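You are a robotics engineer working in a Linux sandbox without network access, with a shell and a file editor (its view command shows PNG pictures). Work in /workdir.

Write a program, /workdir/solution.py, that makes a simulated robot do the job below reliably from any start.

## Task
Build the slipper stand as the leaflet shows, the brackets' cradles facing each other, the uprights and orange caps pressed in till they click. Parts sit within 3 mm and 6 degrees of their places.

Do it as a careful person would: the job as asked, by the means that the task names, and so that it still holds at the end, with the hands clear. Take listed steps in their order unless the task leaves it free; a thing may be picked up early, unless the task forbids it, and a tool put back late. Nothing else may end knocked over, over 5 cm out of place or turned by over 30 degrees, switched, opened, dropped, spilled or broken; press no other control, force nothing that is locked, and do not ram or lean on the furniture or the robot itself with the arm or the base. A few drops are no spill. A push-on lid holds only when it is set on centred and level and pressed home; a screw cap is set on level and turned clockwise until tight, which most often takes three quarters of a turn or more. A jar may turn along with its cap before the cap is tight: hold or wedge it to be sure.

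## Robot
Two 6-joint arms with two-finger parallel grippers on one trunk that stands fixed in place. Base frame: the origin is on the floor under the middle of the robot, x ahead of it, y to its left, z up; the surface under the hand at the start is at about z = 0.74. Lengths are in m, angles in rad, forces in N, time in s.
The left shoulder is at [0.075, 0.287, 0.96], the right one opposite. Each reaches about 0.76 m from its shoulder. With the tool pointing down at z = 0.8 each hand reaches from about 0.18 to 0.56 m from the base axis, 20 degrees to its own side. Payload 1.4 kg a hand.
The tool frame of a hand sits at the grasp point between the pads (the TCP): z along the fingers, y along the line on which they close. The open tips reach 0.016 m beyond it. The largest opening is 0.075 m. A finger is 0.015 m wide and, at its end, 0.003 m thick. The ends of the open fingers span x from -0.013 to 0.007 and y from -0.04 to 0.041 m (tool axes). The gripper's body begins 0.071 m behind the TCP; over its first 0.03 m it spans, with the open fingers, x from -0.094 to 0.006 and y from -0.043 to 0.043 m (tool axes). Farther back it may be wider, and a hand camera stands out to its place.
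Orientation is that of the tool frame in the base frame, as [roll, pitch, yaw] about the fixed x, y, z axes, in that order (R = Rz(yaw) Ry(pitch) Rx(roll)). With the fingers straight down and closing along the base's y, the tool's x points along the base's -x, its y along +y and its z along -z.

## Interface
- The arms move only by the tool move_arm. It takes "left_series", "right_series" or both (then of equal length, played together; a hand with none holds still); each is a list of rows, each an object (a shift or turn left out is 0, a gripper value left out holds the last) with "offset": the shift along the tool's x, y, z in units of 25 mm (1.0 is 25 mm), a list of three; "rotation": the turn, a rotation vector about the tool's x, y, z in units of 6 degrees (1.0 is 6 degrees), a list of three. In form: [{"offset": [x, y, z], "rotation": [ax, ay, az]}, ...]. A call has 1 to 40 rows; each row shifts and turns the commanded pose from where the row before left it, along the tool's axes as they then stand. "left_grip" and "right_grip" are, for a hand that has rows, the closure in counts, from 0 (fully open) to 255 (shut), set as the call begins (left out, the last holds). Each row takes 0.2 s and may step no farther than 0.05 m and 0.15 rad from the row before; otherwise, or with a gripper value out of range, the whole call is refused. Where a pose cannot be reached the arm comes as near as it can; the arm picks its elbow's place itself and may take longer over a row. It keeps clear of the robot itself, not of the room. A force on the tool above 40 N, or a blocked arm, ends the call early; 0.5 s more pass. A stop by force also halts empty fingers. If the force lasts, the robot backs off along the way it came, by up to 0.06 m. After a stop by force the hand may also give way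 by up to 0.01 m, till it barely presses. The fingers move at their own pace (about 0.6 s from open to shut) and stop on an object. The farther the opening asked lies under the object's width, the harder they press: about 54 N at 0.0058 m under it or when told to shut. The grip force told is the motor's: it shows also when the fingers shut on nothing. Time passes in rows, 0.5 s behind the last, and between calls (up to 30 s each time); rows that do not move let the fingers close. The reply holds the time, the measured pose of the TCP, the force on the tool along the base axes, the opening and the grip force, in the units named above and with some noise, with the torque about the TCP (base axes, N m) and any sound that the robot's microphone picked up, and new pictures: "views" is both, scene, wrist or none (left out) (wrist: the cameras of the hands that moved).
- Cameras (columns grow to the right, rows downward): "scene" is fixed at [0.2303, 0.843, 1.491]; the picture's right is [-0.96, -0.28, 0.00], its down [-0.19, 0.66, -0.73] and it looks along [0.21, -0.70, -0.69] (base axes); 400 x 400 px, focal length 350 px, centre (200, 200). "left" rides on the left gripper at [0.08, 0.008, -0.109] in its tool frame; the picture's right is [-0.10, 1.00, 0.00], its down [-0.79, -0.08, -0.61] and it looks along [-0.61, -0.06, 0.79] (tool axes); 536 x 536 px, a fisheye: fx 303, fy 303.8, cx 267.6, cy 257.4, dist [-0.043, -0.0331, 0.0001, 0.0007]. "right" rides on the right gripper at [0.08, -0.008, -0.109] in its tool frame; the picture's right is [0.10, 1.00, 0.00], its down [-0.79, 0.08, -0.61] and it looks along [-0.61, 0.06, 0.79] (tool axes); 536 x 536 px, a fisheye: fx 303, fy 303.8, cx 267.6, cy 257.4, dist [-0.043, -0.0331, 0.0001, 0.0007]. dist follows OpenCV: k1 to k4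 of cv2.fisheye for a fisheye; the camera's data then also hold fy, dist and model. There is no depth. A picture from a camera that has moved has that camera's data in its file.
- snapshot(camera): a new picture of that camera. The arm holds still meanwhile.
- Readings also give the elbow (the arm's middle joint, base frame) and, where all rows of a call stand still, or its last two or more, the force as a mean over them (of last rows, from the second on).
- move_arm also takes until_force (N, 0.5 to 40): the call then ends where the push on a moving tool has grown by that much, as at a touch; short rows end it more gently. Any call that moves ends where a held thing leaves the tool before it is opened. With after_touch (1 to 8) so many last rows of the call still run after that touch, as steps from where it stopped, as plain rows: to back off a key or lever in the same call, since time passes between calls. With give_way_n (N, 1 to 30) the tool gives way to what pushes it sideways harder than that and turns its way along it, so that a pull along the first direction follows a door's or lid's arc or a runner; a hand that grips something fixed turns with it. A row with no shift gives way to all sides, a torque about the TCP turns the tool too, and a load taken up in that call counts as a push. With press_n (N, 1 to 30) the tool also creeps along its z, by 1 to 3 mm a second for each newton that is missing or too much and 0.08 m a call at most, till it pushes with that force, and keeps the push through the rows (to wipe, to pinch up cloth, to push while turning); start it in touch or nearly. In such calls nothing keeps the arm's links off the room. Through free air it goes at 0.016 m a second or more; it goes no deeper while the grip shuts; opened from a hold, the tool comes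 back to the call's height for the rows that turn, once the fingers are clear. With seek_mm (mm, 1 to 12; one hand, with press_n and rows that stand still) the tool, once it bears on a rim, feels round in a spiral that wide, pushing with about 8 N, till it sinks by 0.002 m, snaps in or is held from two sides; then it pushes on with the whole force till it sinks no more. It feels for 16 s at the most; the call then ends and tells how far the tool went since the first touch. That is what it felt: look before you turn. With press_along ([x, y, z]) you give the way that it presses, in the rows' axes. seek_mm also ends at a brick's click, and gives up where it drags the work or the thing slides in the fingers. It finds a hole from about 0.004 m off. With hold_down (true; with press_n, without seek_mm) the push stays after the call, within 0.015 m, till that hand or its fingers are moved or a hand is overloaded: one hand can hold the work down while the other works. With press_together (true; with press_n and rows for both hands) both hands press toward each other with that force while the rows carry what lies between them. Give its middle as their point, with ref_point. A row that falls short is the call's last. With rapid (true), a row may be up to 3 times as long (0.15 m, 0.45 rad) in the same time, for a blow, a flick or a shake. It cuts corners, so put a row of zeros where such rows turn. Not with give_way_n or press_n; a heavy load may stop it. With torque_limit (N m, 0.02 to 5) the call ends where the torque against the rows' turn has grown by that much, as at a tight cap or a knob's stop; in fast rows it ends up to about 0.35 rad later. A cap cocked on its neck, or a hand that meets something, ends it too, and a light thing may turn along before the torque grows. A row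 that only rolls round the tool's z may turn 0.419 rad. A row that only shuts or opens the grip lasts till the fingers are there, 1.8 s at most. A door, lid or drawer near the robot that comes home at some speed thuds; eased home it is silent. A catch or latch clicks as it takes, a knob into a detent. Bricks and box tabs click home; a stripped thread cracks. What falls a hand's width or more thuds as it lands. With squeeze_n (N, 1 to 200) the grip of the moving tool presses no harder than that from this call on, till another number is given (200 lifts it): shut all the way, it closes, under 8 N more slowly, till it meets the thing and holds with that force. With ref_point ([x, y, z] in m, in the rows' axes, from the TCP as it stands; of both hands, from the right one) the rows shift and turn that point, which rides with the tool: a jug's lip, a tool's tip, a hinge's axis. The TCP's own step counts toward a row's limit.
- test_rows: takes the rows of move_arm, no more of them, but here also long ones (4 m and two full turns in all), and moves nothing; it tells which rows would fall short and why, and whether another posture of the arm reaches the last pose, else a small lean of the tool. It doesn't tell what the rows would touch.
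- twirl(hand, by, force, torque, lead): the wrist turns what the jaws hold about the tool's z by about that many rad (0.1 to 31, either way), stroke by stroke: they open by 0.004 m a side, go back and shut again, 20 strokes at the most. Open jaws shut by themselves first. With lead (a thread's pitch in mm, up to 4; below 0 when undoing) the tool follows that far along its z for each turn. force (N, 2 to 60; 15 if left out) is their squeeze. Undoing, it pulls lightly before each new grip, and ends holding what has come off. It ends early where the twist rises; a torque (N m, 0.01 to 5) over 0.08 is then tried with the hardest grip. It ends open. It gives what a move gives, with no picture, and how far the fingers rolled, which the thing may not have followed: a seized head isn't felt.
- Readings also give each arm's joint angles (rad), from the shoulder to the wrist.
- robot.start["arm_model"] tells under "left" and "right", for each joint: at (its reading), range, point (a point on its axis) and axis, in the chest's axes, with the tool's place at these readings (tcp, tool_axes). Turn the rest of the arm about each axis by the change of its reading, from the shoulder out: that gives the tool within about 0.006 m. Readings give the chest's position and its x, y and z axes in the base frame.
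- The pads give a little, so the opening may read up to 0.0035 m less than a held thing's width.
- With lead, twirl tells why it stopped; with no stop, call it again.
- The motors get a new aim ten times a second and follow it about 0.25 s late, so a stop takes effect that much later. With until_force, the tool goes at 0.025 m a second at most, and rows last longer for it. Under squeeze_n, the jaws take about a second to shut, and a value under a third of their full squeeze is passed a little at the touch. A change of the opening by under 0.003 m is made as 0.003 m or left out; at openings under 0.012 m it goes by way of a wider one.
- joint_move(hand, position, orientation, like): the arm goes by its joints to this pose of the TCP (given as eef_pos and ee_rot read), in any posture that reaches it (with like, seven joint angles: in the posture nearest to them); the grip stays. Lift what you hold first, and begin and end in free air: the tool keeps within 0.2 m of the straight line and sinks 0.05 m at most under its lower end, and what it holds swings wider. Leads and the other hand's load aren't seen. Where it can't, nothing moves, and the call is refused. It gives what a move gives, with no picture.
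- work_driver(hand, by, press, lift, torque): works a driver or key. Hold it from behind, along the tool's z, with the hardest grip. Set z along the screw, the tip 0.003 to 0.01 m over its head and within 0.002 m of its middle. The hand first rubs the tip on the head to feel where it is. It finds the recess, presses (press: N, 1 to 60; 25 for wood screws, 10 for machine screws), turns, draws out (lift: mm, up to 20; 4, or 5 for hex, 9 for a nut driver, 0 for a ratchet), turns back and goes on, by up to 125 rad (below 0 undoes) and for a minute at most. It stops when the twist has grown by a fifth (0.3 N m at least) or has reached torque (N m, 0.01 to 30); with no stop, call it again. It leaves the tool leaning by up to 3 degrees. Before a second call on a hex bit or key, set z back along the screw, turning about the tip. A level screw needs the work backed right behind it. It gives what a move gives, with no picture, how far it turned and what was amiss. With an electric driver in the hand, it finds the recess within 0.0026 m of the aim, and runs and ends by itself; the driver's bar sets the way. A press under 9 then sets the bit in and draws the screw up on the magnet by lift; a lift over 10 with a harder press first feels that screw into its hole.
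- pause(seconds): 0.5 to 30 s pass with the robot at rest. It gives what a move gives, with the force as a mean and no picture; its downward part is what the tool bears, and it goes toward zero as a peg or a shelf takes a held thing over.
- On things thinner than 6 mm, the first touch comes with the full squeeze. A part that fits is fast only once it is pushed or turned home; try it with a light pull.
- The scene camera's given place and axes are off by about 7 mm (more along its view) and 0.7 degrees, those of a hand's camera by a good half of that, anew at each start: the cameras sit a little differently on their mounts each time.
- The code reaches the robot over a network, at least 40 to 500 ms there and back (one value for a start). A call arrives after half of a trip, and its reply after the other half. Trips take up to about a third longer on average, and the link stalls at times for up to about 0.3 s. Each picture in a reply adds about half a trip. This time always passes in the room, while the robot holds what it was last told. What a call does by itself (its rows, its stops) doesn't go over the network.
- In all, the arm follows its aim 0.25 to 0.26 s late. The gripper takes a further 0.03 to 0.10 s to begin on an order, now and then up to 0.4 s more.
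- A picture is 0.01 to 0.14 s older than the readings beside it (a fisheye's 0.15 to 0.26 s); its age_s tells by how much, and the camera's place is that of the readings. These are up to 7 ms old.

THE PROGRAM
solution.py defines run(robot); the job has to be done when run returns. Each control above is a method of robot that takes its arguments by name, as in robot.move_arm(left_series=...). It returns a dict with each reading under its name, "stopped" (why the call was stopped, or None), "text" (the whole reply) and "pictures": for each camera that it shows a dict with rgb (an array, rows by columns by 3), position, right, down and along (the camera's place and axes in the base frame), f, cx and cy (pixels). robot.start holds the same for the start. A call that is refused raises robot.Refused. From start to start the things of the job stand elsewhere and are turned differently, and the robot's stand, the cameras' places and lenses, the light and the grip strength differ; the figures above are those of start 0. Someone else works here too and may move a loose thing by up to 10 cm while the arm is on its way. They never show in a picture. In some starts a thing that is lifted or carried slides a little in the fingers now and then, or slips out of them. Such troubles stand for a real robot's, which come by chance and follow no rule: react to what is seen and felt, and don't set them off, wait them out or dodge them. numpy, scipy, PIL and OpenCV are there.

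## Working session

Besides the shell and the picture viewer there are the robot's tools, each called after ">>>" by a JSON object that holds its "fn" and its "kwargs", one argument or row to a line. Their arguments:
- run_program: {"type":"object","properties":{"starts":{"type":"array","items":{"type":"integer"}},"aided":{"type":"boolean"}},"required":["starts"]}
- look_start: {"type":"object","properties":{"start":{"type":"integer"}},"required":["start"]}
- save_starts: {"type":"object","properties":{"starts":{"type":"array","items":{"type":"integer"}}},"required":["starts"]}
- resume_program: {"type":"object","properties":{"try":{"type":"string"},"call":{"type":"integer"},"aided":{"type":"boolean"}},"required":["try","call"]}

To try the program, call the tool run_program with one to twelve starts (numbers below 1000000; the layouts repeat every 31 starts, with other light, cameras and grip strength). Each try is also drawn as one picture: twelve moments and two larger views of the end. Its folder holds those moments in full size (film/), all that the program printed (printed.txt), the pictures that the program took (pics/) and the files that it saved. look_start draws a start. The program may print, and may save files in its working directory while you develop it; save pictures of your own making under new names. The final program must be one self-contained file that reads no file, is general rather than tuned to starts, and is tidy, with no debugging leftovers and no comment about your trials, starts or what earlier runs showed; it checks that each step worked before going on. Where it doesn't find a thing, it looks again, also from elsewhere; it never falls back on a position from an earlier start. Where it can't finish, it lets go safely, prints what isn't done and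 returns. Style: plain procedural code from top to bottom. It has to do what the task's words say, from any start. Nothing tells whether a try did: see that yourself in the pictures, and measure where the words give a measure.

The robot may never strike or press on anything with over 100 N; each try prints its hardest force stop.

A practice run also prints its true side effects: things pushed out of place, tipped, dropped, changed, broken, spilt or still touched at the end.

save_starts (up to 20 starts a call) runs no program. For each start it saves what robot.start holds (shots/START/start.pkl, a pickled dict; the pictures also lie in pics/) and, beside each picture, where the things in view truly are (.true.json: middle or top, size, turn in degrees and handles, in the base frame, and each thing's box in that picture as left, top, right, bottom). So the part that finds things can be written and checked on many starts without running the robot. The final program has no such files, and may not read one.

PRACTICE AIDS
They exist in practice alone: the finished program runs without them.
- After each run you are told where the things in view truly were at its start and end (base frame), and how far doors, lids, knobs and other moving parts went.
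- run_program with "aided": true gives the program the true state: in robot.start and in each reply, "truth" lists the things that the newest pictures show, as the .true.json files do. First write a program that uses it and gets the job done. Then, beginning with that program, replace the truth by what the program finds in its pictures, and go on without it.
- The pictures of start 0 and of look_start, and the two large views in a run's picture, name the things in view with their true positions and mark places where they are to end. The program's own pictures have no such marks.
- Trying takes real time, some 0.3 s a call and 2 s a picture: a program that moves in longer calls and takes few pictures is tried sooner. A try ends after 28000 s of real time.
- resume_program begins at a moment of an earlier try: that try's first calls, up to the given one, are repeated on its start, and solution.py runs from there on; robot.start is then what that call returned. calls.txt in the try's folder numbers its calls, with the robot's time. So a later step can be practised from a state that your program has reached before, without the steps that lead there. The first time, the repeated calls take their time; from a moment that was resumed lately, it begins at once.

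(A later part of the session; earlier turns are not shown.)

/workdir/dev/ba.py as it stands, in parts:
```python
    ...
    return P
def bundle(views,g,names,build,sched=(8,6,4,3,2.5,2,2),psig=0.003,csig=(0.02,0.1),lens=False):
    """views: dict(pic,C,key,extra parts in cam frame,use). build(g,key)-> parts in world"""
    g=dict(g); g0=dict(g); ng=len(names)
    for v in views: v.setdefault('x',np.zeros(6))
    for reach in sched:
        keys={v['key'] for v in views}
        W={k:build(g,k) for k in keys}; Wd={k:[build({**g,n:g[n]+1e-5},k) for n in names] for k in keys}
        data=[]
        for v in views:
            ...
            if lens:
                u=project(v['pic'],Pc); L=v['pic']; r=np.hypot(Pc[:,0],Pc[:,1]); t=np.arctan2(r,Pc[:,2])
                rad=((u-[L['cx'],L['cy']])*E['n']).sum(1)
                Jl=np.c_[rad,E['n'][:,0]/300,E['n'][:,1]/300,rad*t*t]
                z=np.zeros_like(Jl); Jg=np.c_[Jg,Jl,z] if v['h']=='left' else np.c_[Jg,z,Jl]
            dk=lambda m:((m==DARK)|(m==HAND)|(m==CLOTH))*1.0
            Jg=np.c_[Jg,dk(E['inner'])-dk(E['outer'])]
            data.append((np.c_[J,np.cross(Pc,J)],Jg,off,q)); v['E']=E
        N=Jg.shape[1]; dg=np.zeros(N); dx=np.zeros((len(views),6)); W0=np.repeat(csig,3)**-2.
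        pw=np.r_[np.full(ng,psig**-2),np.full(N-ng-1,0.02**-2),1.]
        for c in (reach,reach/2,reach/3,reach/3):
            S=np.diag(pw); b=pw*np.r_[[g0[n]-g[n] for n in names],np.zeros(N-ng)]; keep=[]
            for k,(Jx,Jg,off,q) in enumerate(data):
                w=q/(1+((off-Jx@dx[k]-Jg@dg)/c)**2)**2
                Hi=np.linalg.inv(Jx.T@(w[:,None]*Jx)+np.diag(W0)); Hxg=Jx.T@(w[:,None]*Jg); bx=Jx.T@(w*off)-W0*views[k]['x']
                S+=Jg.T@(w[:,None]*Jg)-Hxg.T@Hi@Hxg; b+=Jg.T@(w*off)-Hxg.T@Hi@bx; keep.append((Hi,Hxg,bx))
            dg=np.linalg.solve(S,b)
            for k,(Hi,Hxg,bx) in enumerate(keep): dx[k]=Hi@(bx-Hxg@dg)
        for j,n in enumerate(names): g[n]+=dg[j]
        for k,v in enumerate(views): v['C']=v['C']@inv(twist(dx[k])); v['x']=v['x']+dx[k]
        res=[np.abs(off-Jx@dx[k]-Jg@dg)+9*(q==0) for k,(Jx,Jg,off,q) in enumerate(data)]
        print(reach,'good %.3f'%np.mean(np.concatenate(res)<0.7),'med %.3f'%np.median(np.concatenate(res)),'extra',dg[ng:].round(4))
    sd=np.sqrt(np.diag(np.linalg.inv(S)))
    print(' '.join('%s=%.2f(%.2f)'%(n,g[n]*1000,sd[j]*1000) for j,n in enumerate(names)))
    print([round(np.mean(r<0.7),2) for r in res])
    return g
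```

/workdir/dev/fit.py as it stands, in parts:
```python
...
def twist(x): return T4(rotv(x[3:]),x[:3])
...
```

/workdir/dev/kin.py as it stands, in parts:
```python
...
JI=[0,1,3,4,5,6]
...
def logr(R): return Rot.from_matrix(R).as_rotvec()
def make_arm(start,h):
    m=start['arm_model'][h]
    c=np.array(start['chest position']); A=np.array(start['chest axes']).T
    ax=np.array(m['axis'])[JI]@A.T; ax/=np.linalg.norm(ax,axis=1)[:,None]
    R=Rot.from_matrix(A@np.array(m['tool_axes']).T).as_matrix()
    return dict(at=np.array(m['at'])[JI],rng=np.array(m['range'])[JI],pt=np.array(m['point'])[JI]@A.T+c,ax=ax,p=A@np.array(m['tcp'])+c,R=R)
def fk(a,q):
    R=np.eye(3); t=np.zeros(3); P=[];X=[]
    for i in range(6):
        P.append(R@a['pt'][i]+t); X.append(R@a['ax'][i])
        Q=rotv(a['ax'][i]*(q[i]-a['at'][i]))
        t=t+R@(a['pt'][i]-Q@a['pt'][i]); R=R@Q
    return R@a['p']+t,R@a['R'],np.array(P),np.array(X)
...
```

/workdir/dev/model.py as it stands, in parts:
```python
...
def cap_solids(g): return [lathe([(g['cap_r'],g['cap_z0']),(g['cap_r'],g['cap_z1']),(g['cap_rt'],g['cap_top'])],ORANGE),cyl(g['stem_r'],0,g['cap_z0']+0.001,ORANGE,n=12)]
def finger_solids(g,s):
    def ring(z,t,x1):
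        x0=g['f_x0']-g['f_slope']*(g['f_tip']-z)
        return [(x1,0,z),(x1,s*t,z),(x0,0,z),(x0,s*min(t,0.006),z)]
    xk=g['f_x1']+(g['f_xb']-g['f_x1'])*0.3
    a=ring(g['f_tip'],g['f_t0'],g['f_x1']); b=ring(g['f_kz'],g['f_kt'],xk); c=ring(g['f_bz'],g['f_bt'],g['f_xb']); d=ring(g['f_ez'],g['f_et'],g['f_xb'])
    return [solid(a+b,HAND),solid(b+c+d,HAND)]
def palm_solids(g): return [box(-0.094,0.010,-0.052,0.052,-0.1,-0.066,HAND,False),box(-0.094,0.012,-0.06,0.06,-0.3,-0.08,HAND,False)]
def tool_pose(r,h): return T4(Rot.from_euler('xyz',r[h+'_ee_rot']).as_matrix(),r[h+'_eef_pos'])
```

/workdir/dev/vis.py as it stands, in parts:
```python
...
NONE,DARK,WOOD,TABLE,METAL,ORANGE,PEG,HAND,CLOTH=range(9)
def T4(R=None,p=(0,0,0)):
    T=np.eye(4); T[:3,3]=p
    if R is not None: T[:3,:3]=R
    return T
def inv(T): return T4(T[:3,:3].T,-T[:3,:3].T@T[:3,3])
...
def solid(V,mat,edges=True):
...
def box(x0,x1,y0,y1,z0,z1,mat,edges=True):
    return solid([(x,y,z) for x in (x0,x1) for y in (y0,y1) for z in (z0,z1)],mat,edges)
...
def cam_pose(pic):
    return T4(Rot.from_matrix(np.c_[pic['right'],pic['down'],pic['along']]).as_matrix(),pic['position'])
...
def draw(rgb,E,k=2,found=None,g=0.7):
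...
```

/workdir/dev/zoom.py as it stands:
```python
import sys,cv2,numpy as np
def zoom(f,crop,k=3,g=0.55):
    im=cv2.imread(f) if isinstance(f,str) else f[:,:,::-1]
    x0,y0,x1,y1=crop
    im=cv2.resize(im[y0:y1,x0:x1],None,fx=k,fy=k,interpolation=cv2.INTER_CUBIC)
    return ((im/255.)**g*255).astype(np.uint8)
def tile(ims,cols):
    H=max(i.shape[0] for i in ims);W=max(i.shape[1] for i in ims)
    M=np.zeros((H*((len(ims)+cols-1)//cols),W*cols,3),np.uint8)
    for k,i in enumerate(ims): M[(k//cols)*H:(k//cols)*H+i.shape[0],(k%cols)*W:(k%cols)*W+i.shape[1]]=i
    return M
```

```bash
cd /workdir; grep -v "^[rl] \|^chest\|^right joints" runs/006_start24/printed.txt | cut -c1-170 | head -84
```

```text
step -5.0 [ -5.7 -25.7  14.6  18.8 -15.3  -0.6]
step -10.0 [ -8.1 -25.9  14.9  13.5 -14.6   1.2]
step -15.0 [ -9.2 -24.9   5.3   6.6 -15.8  -0.6]
step -20.0 [-13.7 -25.7  -0.6   1.3 -16.4  -3.6]
step -25.0 [-18.9 -24.7  -3.6  -0.4 -17.7  -6.2]
step -30.0 [-25.4 -25.5 -12.5  -4.  -19.9 -16. ]
step -35.0 [-28.8 -24.8 -21.8  -5.9 -19.3 -17.8]
step -40.0 [-35.1 -25.5 -28.4 -12.8 -27.2 -24.3]
step -45.0 [-39.9 -26.1 -29.9 -16.3 -29.1 -32.5]
step -50.0 [-44.9 -24.2 -43.  -13.9 -33.6 -32.9]
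step -55.0 [-48.4 -24.6 -43.8 -28.3 -36.3 -37.5]
step -60.0 [-51.5 -23.9 -53.8 -29.8 -37.1 -40.8]
step -65.0 [-59.  -24.  -55.6 -32.4 -46.2 -45.2]
step -70.0 [-63.7 -27.1 -54.5 -37.1 -48.2 -48.7]
step -65.0 [-63.3 -28.8 -56.5 -42.3 -49.7 -50.4]
step -60.0 [-61.1 -28.6 -57.3 -43.9 -50.  -50.8]
step -55.0 [-59.8 -28.1 -58.5 -43.  -49.1 -49.7]
step -50.0 [-57.9 -30.1 -54.2 -46.8 -47.  -49.5]
step -45.0 [-54.3 -29.9 -51.2 -44.  -48.2 -49.9]
step -40.0 [-47.4 -29.4 -50.6 -44.3 -45.1 -48.3]
step -35.0 [-40.5 -28.7 -50.6 -45.5 -43.  -48.5]
step -30.0 [-39.6 -28.1 -41.4 -41.9 -44.3 -48.6]
step -25.0 [-33.9 -29.8 -37.3 -43.  -42.9 -43.9]
step -20.0 [-27.9 -30.7 -34.2 -42.4 -39.6 -38.7]
step -15.0 [-22.2 -29.1 -28.9 -35.7 -32.4 -31.3]
step -10.0 [-19.8 -29.4 -22.7 -30.7 -31.2 -28.5]
step -5.0 [-14.6 -29.9 -17.8 -28.5 -26.7 -23. ]
step 0.0 [ -8.3 -25.6 -18.8 -21.7 -24.5 -18.1]
step 5.0 [ -1.4 -14.4 -17.9 -13.1 -13.4 -15.2]
step 10.0 [  2.3 -12.  -14.2  -7.6 -10.3  -4. ]
step 5.0 [  1.5 -12.1 -12.2  -8.3  -6.9  -4.4]
step 0.0 [ -0.9 -11.9  -7.5  -8.1  -7.7  -3.6]
step -5.0 [ -3.1 -12.2  -8.2  -6.3  -8.7  -4.4]
step -10.0 [ -4.8 -10.8 -10.   -5.9  -8.6  -4.1]
step -15.0 [-10.2 -10.4 -10.9  -6.4 -11.3  -5.4]
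step -20.0 [-16.2 -11.8  -9.8  -7.3 -11.9  -5.7]
step -25.0 [-22.  -11.8 -10.1  -7.8 -14.8 -11.3]
step -30.0 [-27.1 -10.5 -13.5  -7.9 -18.4 -16. ]
step -35.0 [-32.7 -11.6 -14.  -13.1 -23.1 -19.4]
step -40.0 [-33.7 -12.4 -13.3 -19.8 -24.6 -24.1]
step -45.0 [-41.4 -12.  -26.5 -18.5 -31.5 -30.3]
step -50.0 [-45.7 -13.  -26.9 -29.3 -36.7 -34.7]
pause 0.5 [-45.3 -13.2 -27.7 -29.9 -34.7 -33.2]
pause 3 [-46.  -14.5 -28.2 -31.3 -35.3 -34.5]
pause 10 [-47.6 -16.4 -34.1 -31.3 -36.3 -35.1]
jm 68.7 [0.359  0.005  0.8749] dq [14. 19. -9. -6. 16. 17.] F [0.6, 3.4, 0.8] [-0.04, -0.05, -0.04] 
: [0.162, -0.1929, 1.1912]
go 70.3 [ 0.3427 -0.0034  0.8223] dq [ -3. -17.  19. -15.  16. -10.] F [-3.3, -3.0, 0.1] [-0.02, -0.05, 0.04] 
go 71.6 [ 0.3456 -0.0005  0.8015] dq [ -3. -19. -19.  26.  16. -11.] F [0.7, -0.7, 1.4] [-0.12, 0.02, 0.04] 
down 0.782 72.9 [0.3461 0.0007 0.7943] dq [ -2. -21. -18.  23.  16. -10.] F [0.3, 0.4, 0.9] [-0.1, 0.01, 0.07] 
down 0.774 74.2 [0.3463 0.0004 0.7872] dq [ -3. -24. -17.  25.  16.  -9.] F [0.1, 0.3, 1.5] [-0.08, 0.03, 0.01] 
down 0.766 75.4 [0.3465 0.0009 0.7789] dq [ -2. -23. -18.  25.  16.  -8.] F [0.6, -0.1, 2.4] [-0.06, -0.02, 0.04] 
down 0.758 76.7 [0.3469 0.0014 0.7707] dq [ -2. -22. -20.  25.  16.  -8.] F [0.7, -0.3, 1.8] [-0.08, 0.01, 0.04] 
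down 0.750 78.0 [0.3475 0.0024 0.7683] dq [ -2. -34. -23.  37.  16.  -8.] F [-0.6, 0.0, 8.2] [-0.07, -0.01, 0.05] 
down 0.742 79.2 [0.3474 0.0025 0.768 ] dq [ -2. -52. -27.  58.  16.  -8.] F [-0.8, -1.7, 11.3] [-0.06, 0.04, -0.02] 
down 0.734 80.5 [0.3474 0.0025 0.7678] dq [ -2. -71. -29.  79.  16.  -8.] F [-1.8, -3.3, 14.5] [-0.08, 0.05, -0.02] 
down 0.726 81.8 [0.3473 0.0025 0.7675] dq [ -1. -90. -30.  99.  16.  -7.] F [-3.4, -4.1, 18.4] [-0.04, 0.04, 0.01] 
down 0.718 83.1 [0.3474 0.0024 0.767 ] dq [  -2. -109.  -31.  119.   16.   -8.] F [-5.9, -7.1, 23.3] [-0.03, 0.01, -0.01] 
down 0.710 84.3 [0.3473 0.0025 0.7667] dq [  -1. -129.  -30.  138.   16.   -7.] F [-6.6, -6.8, 26.5] [0.01, 0.02, 0.0] 
down 0.702 85.6 [0.3462 0.0014 0.7629] dq [  -1. -138.  -33.  161.   17.   -6.] F [-6.9, -8.2, 30.5] [-0.05, 0.0, -0.02] 
down 0.694 86.9 [0.346  0.0014 0.7625] dq [  -1. -156.  -36.  185.   17.   -8.] F [-7.6, -8.9, 34.5] [-0.05, 0.03, 0.01] 
go 88.8 [ 0.339  -0.0064  0.7847] dq [ -2.  32.  14. -21.  15.  -9.] F [1.1, 0.7, -2.1] [0.01, -0.08, 0.0] 
uf 91.8 [0.3475 0.0014 0.7688] dq [  -3. -106.  -35.  125.   17.   -9.] F [-0.8, -0.1, 1.7] [0.02, -0.03, 0.01] stopped in row 12 (right hand): the force on the tool chan
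: [0.2, -0.1541, 1.1509]
stopped in row 12 (right hand): the force on the tool changed by as much as was asked; the commanded pose now lies on the row's line, as far along as the tool got
still 93.1 [0.3475 0.0014 0.7688] dq [  -3. -106.  -35.  125.   17.   -9.] F [-0.1, 0.0, 0.7] [0.01, 0.02, 0.01] 
up30 94.6 [ 0.3408 -0.0057  0.7807] dq [ -3. -62. -30. 111.  16. -11.] F [-0.4, -0.2, -2.1] [0.02, -0.01, -0.01] 
down25 95.9 [ 0.3455 -0.0001  0.7798] dq [  -2. -121.  -36.  145.   18.   -9.] F [0.1, -1.1, 0.9] [-0.08, 0.03, 0.04] 
press 99.1 [0.3486 0.0013 0.7676] dq [ -5. -73. -68. 145.  16. -10.] F [-6.4, -6.3, 19.3] [0.01, 0.01, -0.08] 
: [0.2029, -0.1511, 1.147]
still 100.4 [0.3486 0.0013 0.7676] dq [ -5. -72. -68. 145.  16. -10.] F [-5.2, -6.8, 19.5] [-0.04, 0.05, -0.01] 
up30 101.9 [0.3487 0.0009 0.7688] dq [ -6.  -5. -57.  66.  16. -10.] F [-4.0, -3.0, 6.0] [-0.01, -0.04, 0.0] 
up30 103.3 [0.348  0.0007 0.7723] dq [ -5.  58. -48.   5.  16.  -9.] F [-1.2, -0.9, -2.0] [0.04, -0.02, 0.0] 
```

```bash
cd /workdir/dev
cat > t7.py <<'EOF'
import pickle
from ba import *
from zoom import tile
np.set_printoptions(precision=2,suppress=True,linewidth=200)
LOG=pickle.load(open('../runs/006_start24/log.pkl','rb'))
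ims=[]
for nm,r,_ in LOG:
    if not nm.startswith('snap'): last=r; continue
    h=nm[5:]; pic=r['pictures'][h]; C=inv(tool_pose(last,h))@cam_pose(pic); print(h,last[h+'_grip_width'],C[:3,3]*1000,list(r.keys())[:4])
    ims.append(((cv2.resize(pic['rgb'][190:420,100:440,::-1],None,fx=2,fy=2,interpolation=cv2.INTER_CUBIC)/255)**0.5*255).astype(np.uint8))
cv2.imwrite('../v/a.png',tile([ims[k] for k in (1,2,3,4,8,9)],2))
EOF
python3 t7.py
cat > t5b.py <<'EOF'
import pickle
from ba import *
from scipy.optimize import least_squares
np.set_printoptions(precision=1,suppress=True,linewidth=200)
g,views=pickle.load(open('ba11.pkl','rb'))
LOG=pickle.load(open('../runs/005_start11/log.pkl','rb')); st=LOG[0][1]
for h in ('right','left'):
    a=make_arm(st,h); V=[v for v in views if v['h']==h]
    Q=[np.array(v['last'][h+'_joint angles'])[JI] for v in V]; qm=np.mean(Q,0)
    for mode in (0,1,2,3,4):
        def res(x,pr=True):
            out=[]
            for v,q in zip(V,Q):
                d=x[:6]+(mode==1)*x[12:18]*(q-qm)
                p0,R0,_,_=fk(a,q); p,R,_,_=fk(a,q+d)
                C=T4(R,p)@inv(T4(R0,p0))@cam_pose(v['pic'])@twist(x[6:12])
                if mode==2: C[:3,3]+=x[12:15]
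                if mode==3: C=T4(None,a['pt'][0])@twist(x[12:18])@T4(None,-a['pt'][0])@C
                if mode==4: C=T4(R,p)@twist(x[12:18])@inv(T4(R,p))@C
                out.append(np.r_[(v['C'][:3,3]-C[:3,3])*1000,np.degrees(logr(v['C'][:3,:3]@C[:3,:3].T))*5])
            return np.r_[np.ravel(out),x[:6]/0.05,x[6:9]/0.004,x[9:12]/0.007,x[12:18]/0.03] if pr else np.array(out)
        x=least_squares(res,np.zeros(18)).x; r=res(x,False); r[:,3:]/=5
        print(h,mode,'rms',r.std(0).round(2).tolist(),'off',x[:6]*1000,'mount',x[6:12]*1000,'x',x[12:18]*1000)
EOF
python3 t5b.py
```

```text
right 0.075 [  79.22   -7.94 -109.86] ['stopped', 'text', 'taken', 'pictures']
right 0.0499 [  79.65   -8.17 -109.38] ['stopped', 'text', 'taken', 'pictures']
right 0.025 [  79.46   -8.02 -109.28] ['stopped', 'text', 'taken', 'pictures']
right 0.013 [  79.18   -8.12 -109.5 ] ['stopped', 'text', 'taken', 'pictures']
right 0.0 [  79.3    -8.15 -109.5 ] ['stopped', 'text', 'taken', 'pictures']
left 0.075 [  80.48    7.38 -109.38] ['stopped', 'text', 'taken', 'pictures']
left 0.0499 [  80.37    7.17 -108.99] ['stopped', 'text', 'taken', 'pictures']
left 0.025 [  80.16    7.41 -109.28] ['stopped', 'text', 'taken', 'pictures']
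left 0.013 [  80.33    7.36 -109.42] ['stopped', 'text', 'taken', 'pictures']
left 0.0 [  80.56    7.29 -109.34] ['stopped', 'text', 'taken', 'pictures']
right 0 rms [1.0, 1.08, 1.13, 0.19, 0.25, 0.28] off [  5.6 -18.3  26.8 -32.5   6.6 -10. ] mount [-1.9 -2.8 -7.  -0.7  8.2  7.2] x [0. 0. 0. 0. 0. 0.]
right 1 rms [1.0, 0.82, 0.96, 0.19, 0.22, 0.2] off [  5.6 -19.7  24.3 -23.9   2.2  -9.9] mount [-2.1 -3.7 -5.6 -6.8  4.9  4.8] x [ 12.4   0.2  -5.9 -10.6 -22.3  -0. ]
right 2 rms [0.79, 0.68, 0.76, 0.17, 0.25, 0.28] off [ -0.1  -2.1   9.4 -33.1   6.8 -15. ] mount [-2.1 -1.6 -5.9  0.7 10.   8.4] x [-6.2 -0.   1.5  0.   0.   0. ]
right 3 rms [0.79, 0.78, 0.71, 0.14, 0.25, 0.25] off [ -0.2   4.    8.1 -33.4  -2.8 -12.5] mount [-2.5 -0.9 -6.4  1.7  8.   7.2] x [-5.8 -0.8  0.4 -4.6 -9.2 -0.1]
right 4 rms [1.0, 1.1, 1.11, 0.18, 0.25, 0.28] off [  5.8 -17.8  26.2 -32.4   7.8  -6.7] mount [ 0.1 -0.   0.   0.1  0.5  0.3] x [  6.4  -1.6  -4.  -11.5   0.4  -2.3]
left 0 rms [3.11, 5.02, 2.22, 0.25, 0.26, 0.34] off [  0.6 -65.6  69.8 -78.4 -11.4  56.5] mount [ 1.1 -3.7 -2.   2.5 -0.4 -2.4] x [0. 0. 0. 0. 0. 0.]
left 1 rms [1.9, 2.29, 1.67, 0.21, 0.25, 0.62] off [ -4.7 -68.1  66.1 -55.9 -19.3  48.8] mount [  0.5  -4.2   2.  -12.6   7.5   4.3] x [ 30.9  11.7 -10.6 -18.7 -56.4   2.3]
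left 2 rms [0.56, 0.88, 1.04, 0.23, 0.26, 0.33] off [ -0.5 -14.4  14.4 -80.3 -13.2  57.3] mount [-0.7 -0.2  0.7  8.1 -1.1 -1.8] x [-17.1   5.5   2.6   0.    0.    0. ]
left 3 rms [0.38, 0.73, 0.49, 0.17, 0.23, 0.32] off [  2.4   1.3  13.5 -85.7  -6.3  57.8] mount [-0.5 -0.7 -0.1  8.9 -0.5 -1.4] x [-17.    5.9   4.3  -8.5  -9.6  -0.9]
left 4 rms [3.13, 5.01, 2.23, 0.25, 0.26, 0.34] off [  0.7 -65.7  69.4 -78.3 -11.2  42.2] mount [ 0.1  0.3  0.1  0.4  0.9 -0.4] x [  4.6   0.6   1.    2.2   2.6 -15.2]
```

View /workdir/v/a.png

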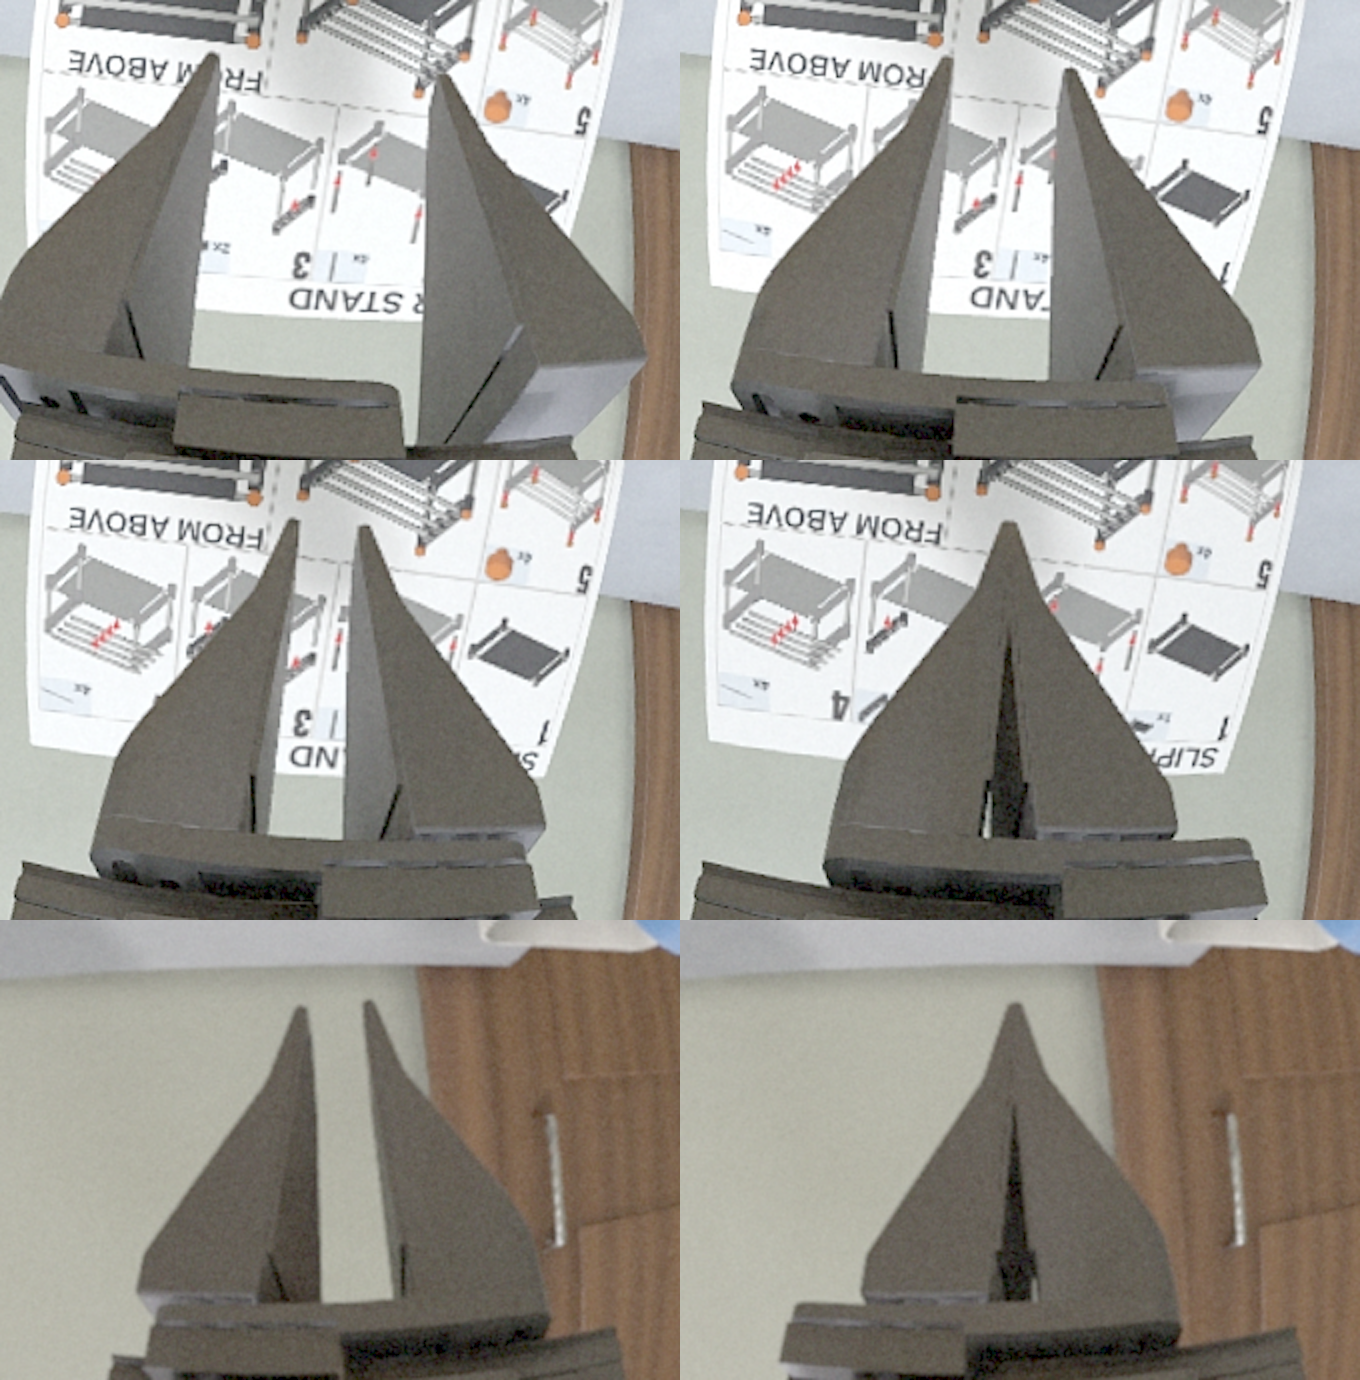

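```bash
cd /workdir/dev; python3 - <<'EOF'
s=open('ba.py').read()
s=s.replace("        N=Jg.shape[1];","""        gids=[v.get('gid',-1-k) for k,v in enumerate(views)]
        for k in range(len(views)):
            f=gids.index(gids[k])
            if f!=k:
                data[f]=tuple(np.concatenate([a,b]) for a,b in zip(data[f],data[k])); data[k]=tuple(a[:1]*0 for a in data[k])
        N=Jg.shape[1];""")
s=s.replace("        for j,n in enumerate(names): g[n]+=dg[j]","        for j,n in enumerate(names): g[n]+=dg[j]\n        for k in range(len(views)): dx[k]=dx[gids.index(gids[k])]")
s=s.replace("np.full(N-ng-1,0.02**-2),1.]","np.full(N-ng-1,0.02**-2),1e5 if nobias else 1.]").replace("lens=False):","lens=False,nobias=False):")
s=s.replace("print([round(np.mean(r<0.7),2) for r in res])","print(' '.join('%.2f'%np.mean(r<0.7) for r in res))")
open('ba.py','w').write(s)
s=open('model.py').read()
a=s.index("def finger_solids"); b=s.index("def palm_solids")
s=s[:a]+"""G.update(f_tip=0.0125,f_x1=0.0065,f_x0=-0.006,f_t0=0.0022,f_kz=-0.015,f_kt=0.0062,f_kx=0.0075,f_kx0=-0.026,f_ki=0.0003,f_bz=-0.054,f_bt=0.020,f_xb=0.0095,f_bx0=-0.054,f_bi=0.002,f_ez=-0.064,f_et=0.020,f_i0=0.0)
def finger_solids(g,s):
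    def ring(z,x1,x0,i,t): return [(x1,s*i,z),(x1,s*t,z),(x0,s*i,z),(x0,s*min(t,0.006),z)]
    a=ring(g['f_tip'],g['f_x1'],g['f_x0'],g['f_i0'],g['f_t0']); b=ring(g['f_kz'],g['f_kx'],g['f_kx0'],g['f_ki'],g['f_kt'])
    c=ring(g['f_bz'],g['f_xb'],g['f_bx0'],g['f_bi'],g['f_bt']); d=ring(g['f_ez'],g['f_xb'],g['f_bx0']-0.008,g['f_bi'],g['f_et'])
    return [solid(a+b,HAND),solid(b+c+d,HAND)]
"""+s[b:]
s=s.replace("box(-0.094,0.010,-0.052,0.052,-0.1,-0.066,HAND,False)","box(-0.094,0.012,-0.062,0.062,-0.1,-0.060,HAND,False)")
open('model.py','w').write(s)
EOF
cat > t4.py <<'EOF'
import pickle
from ba import *
from zoom import tile
np.set_printoptions(precision=2,suppress=True,linewidth=200)
g=dict(G)
def build(g,key): return [(finger_solids(g,s),T4(None,(0,s*key/2,0))) for s in (-1,1)]
NOM={'left':T4(Rot.from_matrix([[-0.0975,-0.787,-0.6092],[0.9952,-0.0771,-0.0597],[0,-0.6121,0.7908]]).as_matrix(),(0.08,0.0079,-0.1093)),
     'right':T4(Rot.from_matrix([[0.0975,-0.787,-0.6092],[0.9952,0.0771,0.0597],[0,-0.6121,0.7908]]).as_matrix(),(0.08,-0.0079,-0.1093))}
views=[]
for s in range(31):
    st=pickle.load(open(f'../shots/{s}/start.pkl','rb'))
    for h in ('left','right'):
        pic=st['pictures'][h]; C=NOM[h]
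        views.append(dict(h=h,pic=pic,C=C,C0=C,key=0.075,extra=[(palm_solids(g),inv(C))],gid=2*s+(h=='right')))
for nm,r,_ in pickle.load(open('../runs/006_start24/log.pkl','rb')):
    if not nm.startswith('snap'): last=r; continue
    h=nm[5:]; C=NOM[h]
    views.append(dict(h=h,pic=r['pictures'][h],C=C,C0=C,key=last[h+'_grip_width'],extra=[(palm_solids(g),inv(C))],gid=48+(h=='right')))
bundle(views,g,[],build,sched=(20,14,10,6),csig=(0.002,0.004),nobias=True)
names=[n for n in g if n.startswith('f_') and n not in('f_mz','f_ez','f_slope')]
for it in range(2):
  g=bundle(views,g,names,build,sched=(6,4,3,2,2),csig=(0.001,0.002),psig=0.002,nobias=True)
  D=np.array([np.r_[(v['C'][:3,3]-v['C0'][:3,3])*1000,np.degrees(logr(v['C'][:3,:3]@v['C0'][:3,:3].T))] for v in views])[:62]
  print(D[0::2].mean(0),D[0::2].std(0)); print(D[1::2].mean(0),D[1::2].std(0))
  Dc=np.array([(inv(v['C0'])@v['C'])[:3,3]*1000 for v in views])[:62]; print('cam frame',Dc.mean(0),Dc.std(0),D[48:50])
ims=[draw(v['pic']['rgb'],v['E'],3) for v in views]
cv2.imwrite('../v/a.png',tile([ims[k][580:1150,400:1250] for k in (26,49,65,70)],2))
EOF
python3 t4.py | cut -c1-420 | grep -v "^[0-9]* good"
```

```text
0.58 0.65 0.76 0.64 0.67 0.73 0.83 0.61 0.78 0.79 0.79 0.76 0.80 0.76 0.77 0.75 0.71 0.81 0.57 0.77 0.71 0.85 0.68 0.50 0.68 0.61 0.74 0.89 0.74 0.77 0.80 0.86 0.81 0.72 0.61 0.81 0.75 0.81 0.49 0.78 0.76 0.85 0.42 0.66 0.65 0.80 0.66 0.81 0.51 0.54 0.69 0.66 0.59 0.78 0.78 0.56 0.74 0.75 0.85 0.81 0.52 0.71 0.00 0.00 0.00 0.00 0.00 0.00 0.00 0.00 0.00 0.00
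f_tip=14.25(0.24) f_x1=6.53(0.18) f_x0=-5.63(0.23) f_t0=2.72(0.08) f_kz=-12.08(0.23) f_kt=7.47(0.09) f_bz=-50.86(0.24) f_bt=22.57(0.13) f_et=22.81(0.16) f_xb=7.32(0.20) f_kx=6.41(0.18) f_kx0=-28.31(0.28) f_ki=0.65(0.06) f_bx0=-56.79(1.67) f_bi=2.40(0.40) f_i0=0.01(0.06)
0.62 0.75 0.87 0.69 0.73 0.87 0.87 0.70 0.80 0.86 0.67 0.79 0.92 0.87 0.82 0.85 0.80 0.91 0.57 0.68 0.67 0.93 0.76 0.56 0.75 0.76 0.74 0.95 0.80 0.90 0.82 0.95 0.88 0.83 0.71 0.87 0.80 0.84 0.48 0.84 0.75 0.93 0.31 0.75 0.61 0.75 0.72 0.86 0.69 0.80 0.50 0.60 0.67 0.85 0.83 0.70 0.74 0.63 0.86 0.94 0.65 0.83 0.00 0.00 0.00 0.00 0.00 0.00 0.00 0.00 0.00 0.00
[ 0.09 -0.37  0.12 -0.02  0.01  0.03] [3.39 2.35 3.1  0.11 0.05 0.09]
[-0.03  0.73 -0.2  -0.05 -0.01 -0.02] [2.89 1.83 3.22 0.1  0.07 0.08]
cam frame [ 0.17  0.04 -0.02] [2.15 2.1  3.95] [[ 4.31  0.04  1.85 -0.15  0.11  0.17]
 [-3.37  2.05  5.39 -0.12 -0.01 -0.26]]
f_tip=14.32(0.24) f_x1=6.49(0.18) f_x0=-5.67(0.23) f_t0=2.73(0.08) f_kz=-11.98(0.23) f_kt=7.50(0.09) f_bz=-50.72(0.23) f_bt=22.66(0.13) f_et=22.92(0.16) f_xb=7.18(0.20) f_kx=6.34(0.18) f_kx0=-28.52(0.27) f_ki=0.70(0.05) f_bx0=-59.11(1.68) f_bi=2.93(0.41) f_i0=0.02(0.06)
0.61 0.75 0.86 0.70 0.73 0.88 0.87 0.69 0.80 0.86 0.70 0.80 0.92 0.87 0.81 0.85 0.80 0.92 0.57 0.68 0.69 0.93 0.75 0.57 0.75 0.75 0.74 0.95 0.80 0.91 0.81 0.94 0.88 0.82 0.71 0.89 0.79 0.85 0.49 0.83 0.76 0.94 0.31 0.75 0.62 0.75 0.73 0.86 0.70 0.81 0.53 0.64 0.66 0.86 0.83 0.70 0.74 0.67 0.86 0.94 0.67 0.84 0.00 0.00 0.00 0.00 0.00 0.00 0.00 0.00 0.00 0.00
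[ 0.06 -0.36  0.16 -0.02  0.01  0.03] [3.41 2.35 3.17 0.11 0.05 0.09]
[-0.04  0.72 -0.17 -0.05 -0.01 -0.02] [2.89 1.82 3.24 0.1  0.07 0.08]
cam frame [0.17 0.04 0.02] [2.15 2.11 3.99] [[ 4.29  0.03  1.92 -0.15  0.11  0.17]
 [-3.38  2.02  5.46 -0.12 -0.02 -0.26]]
```

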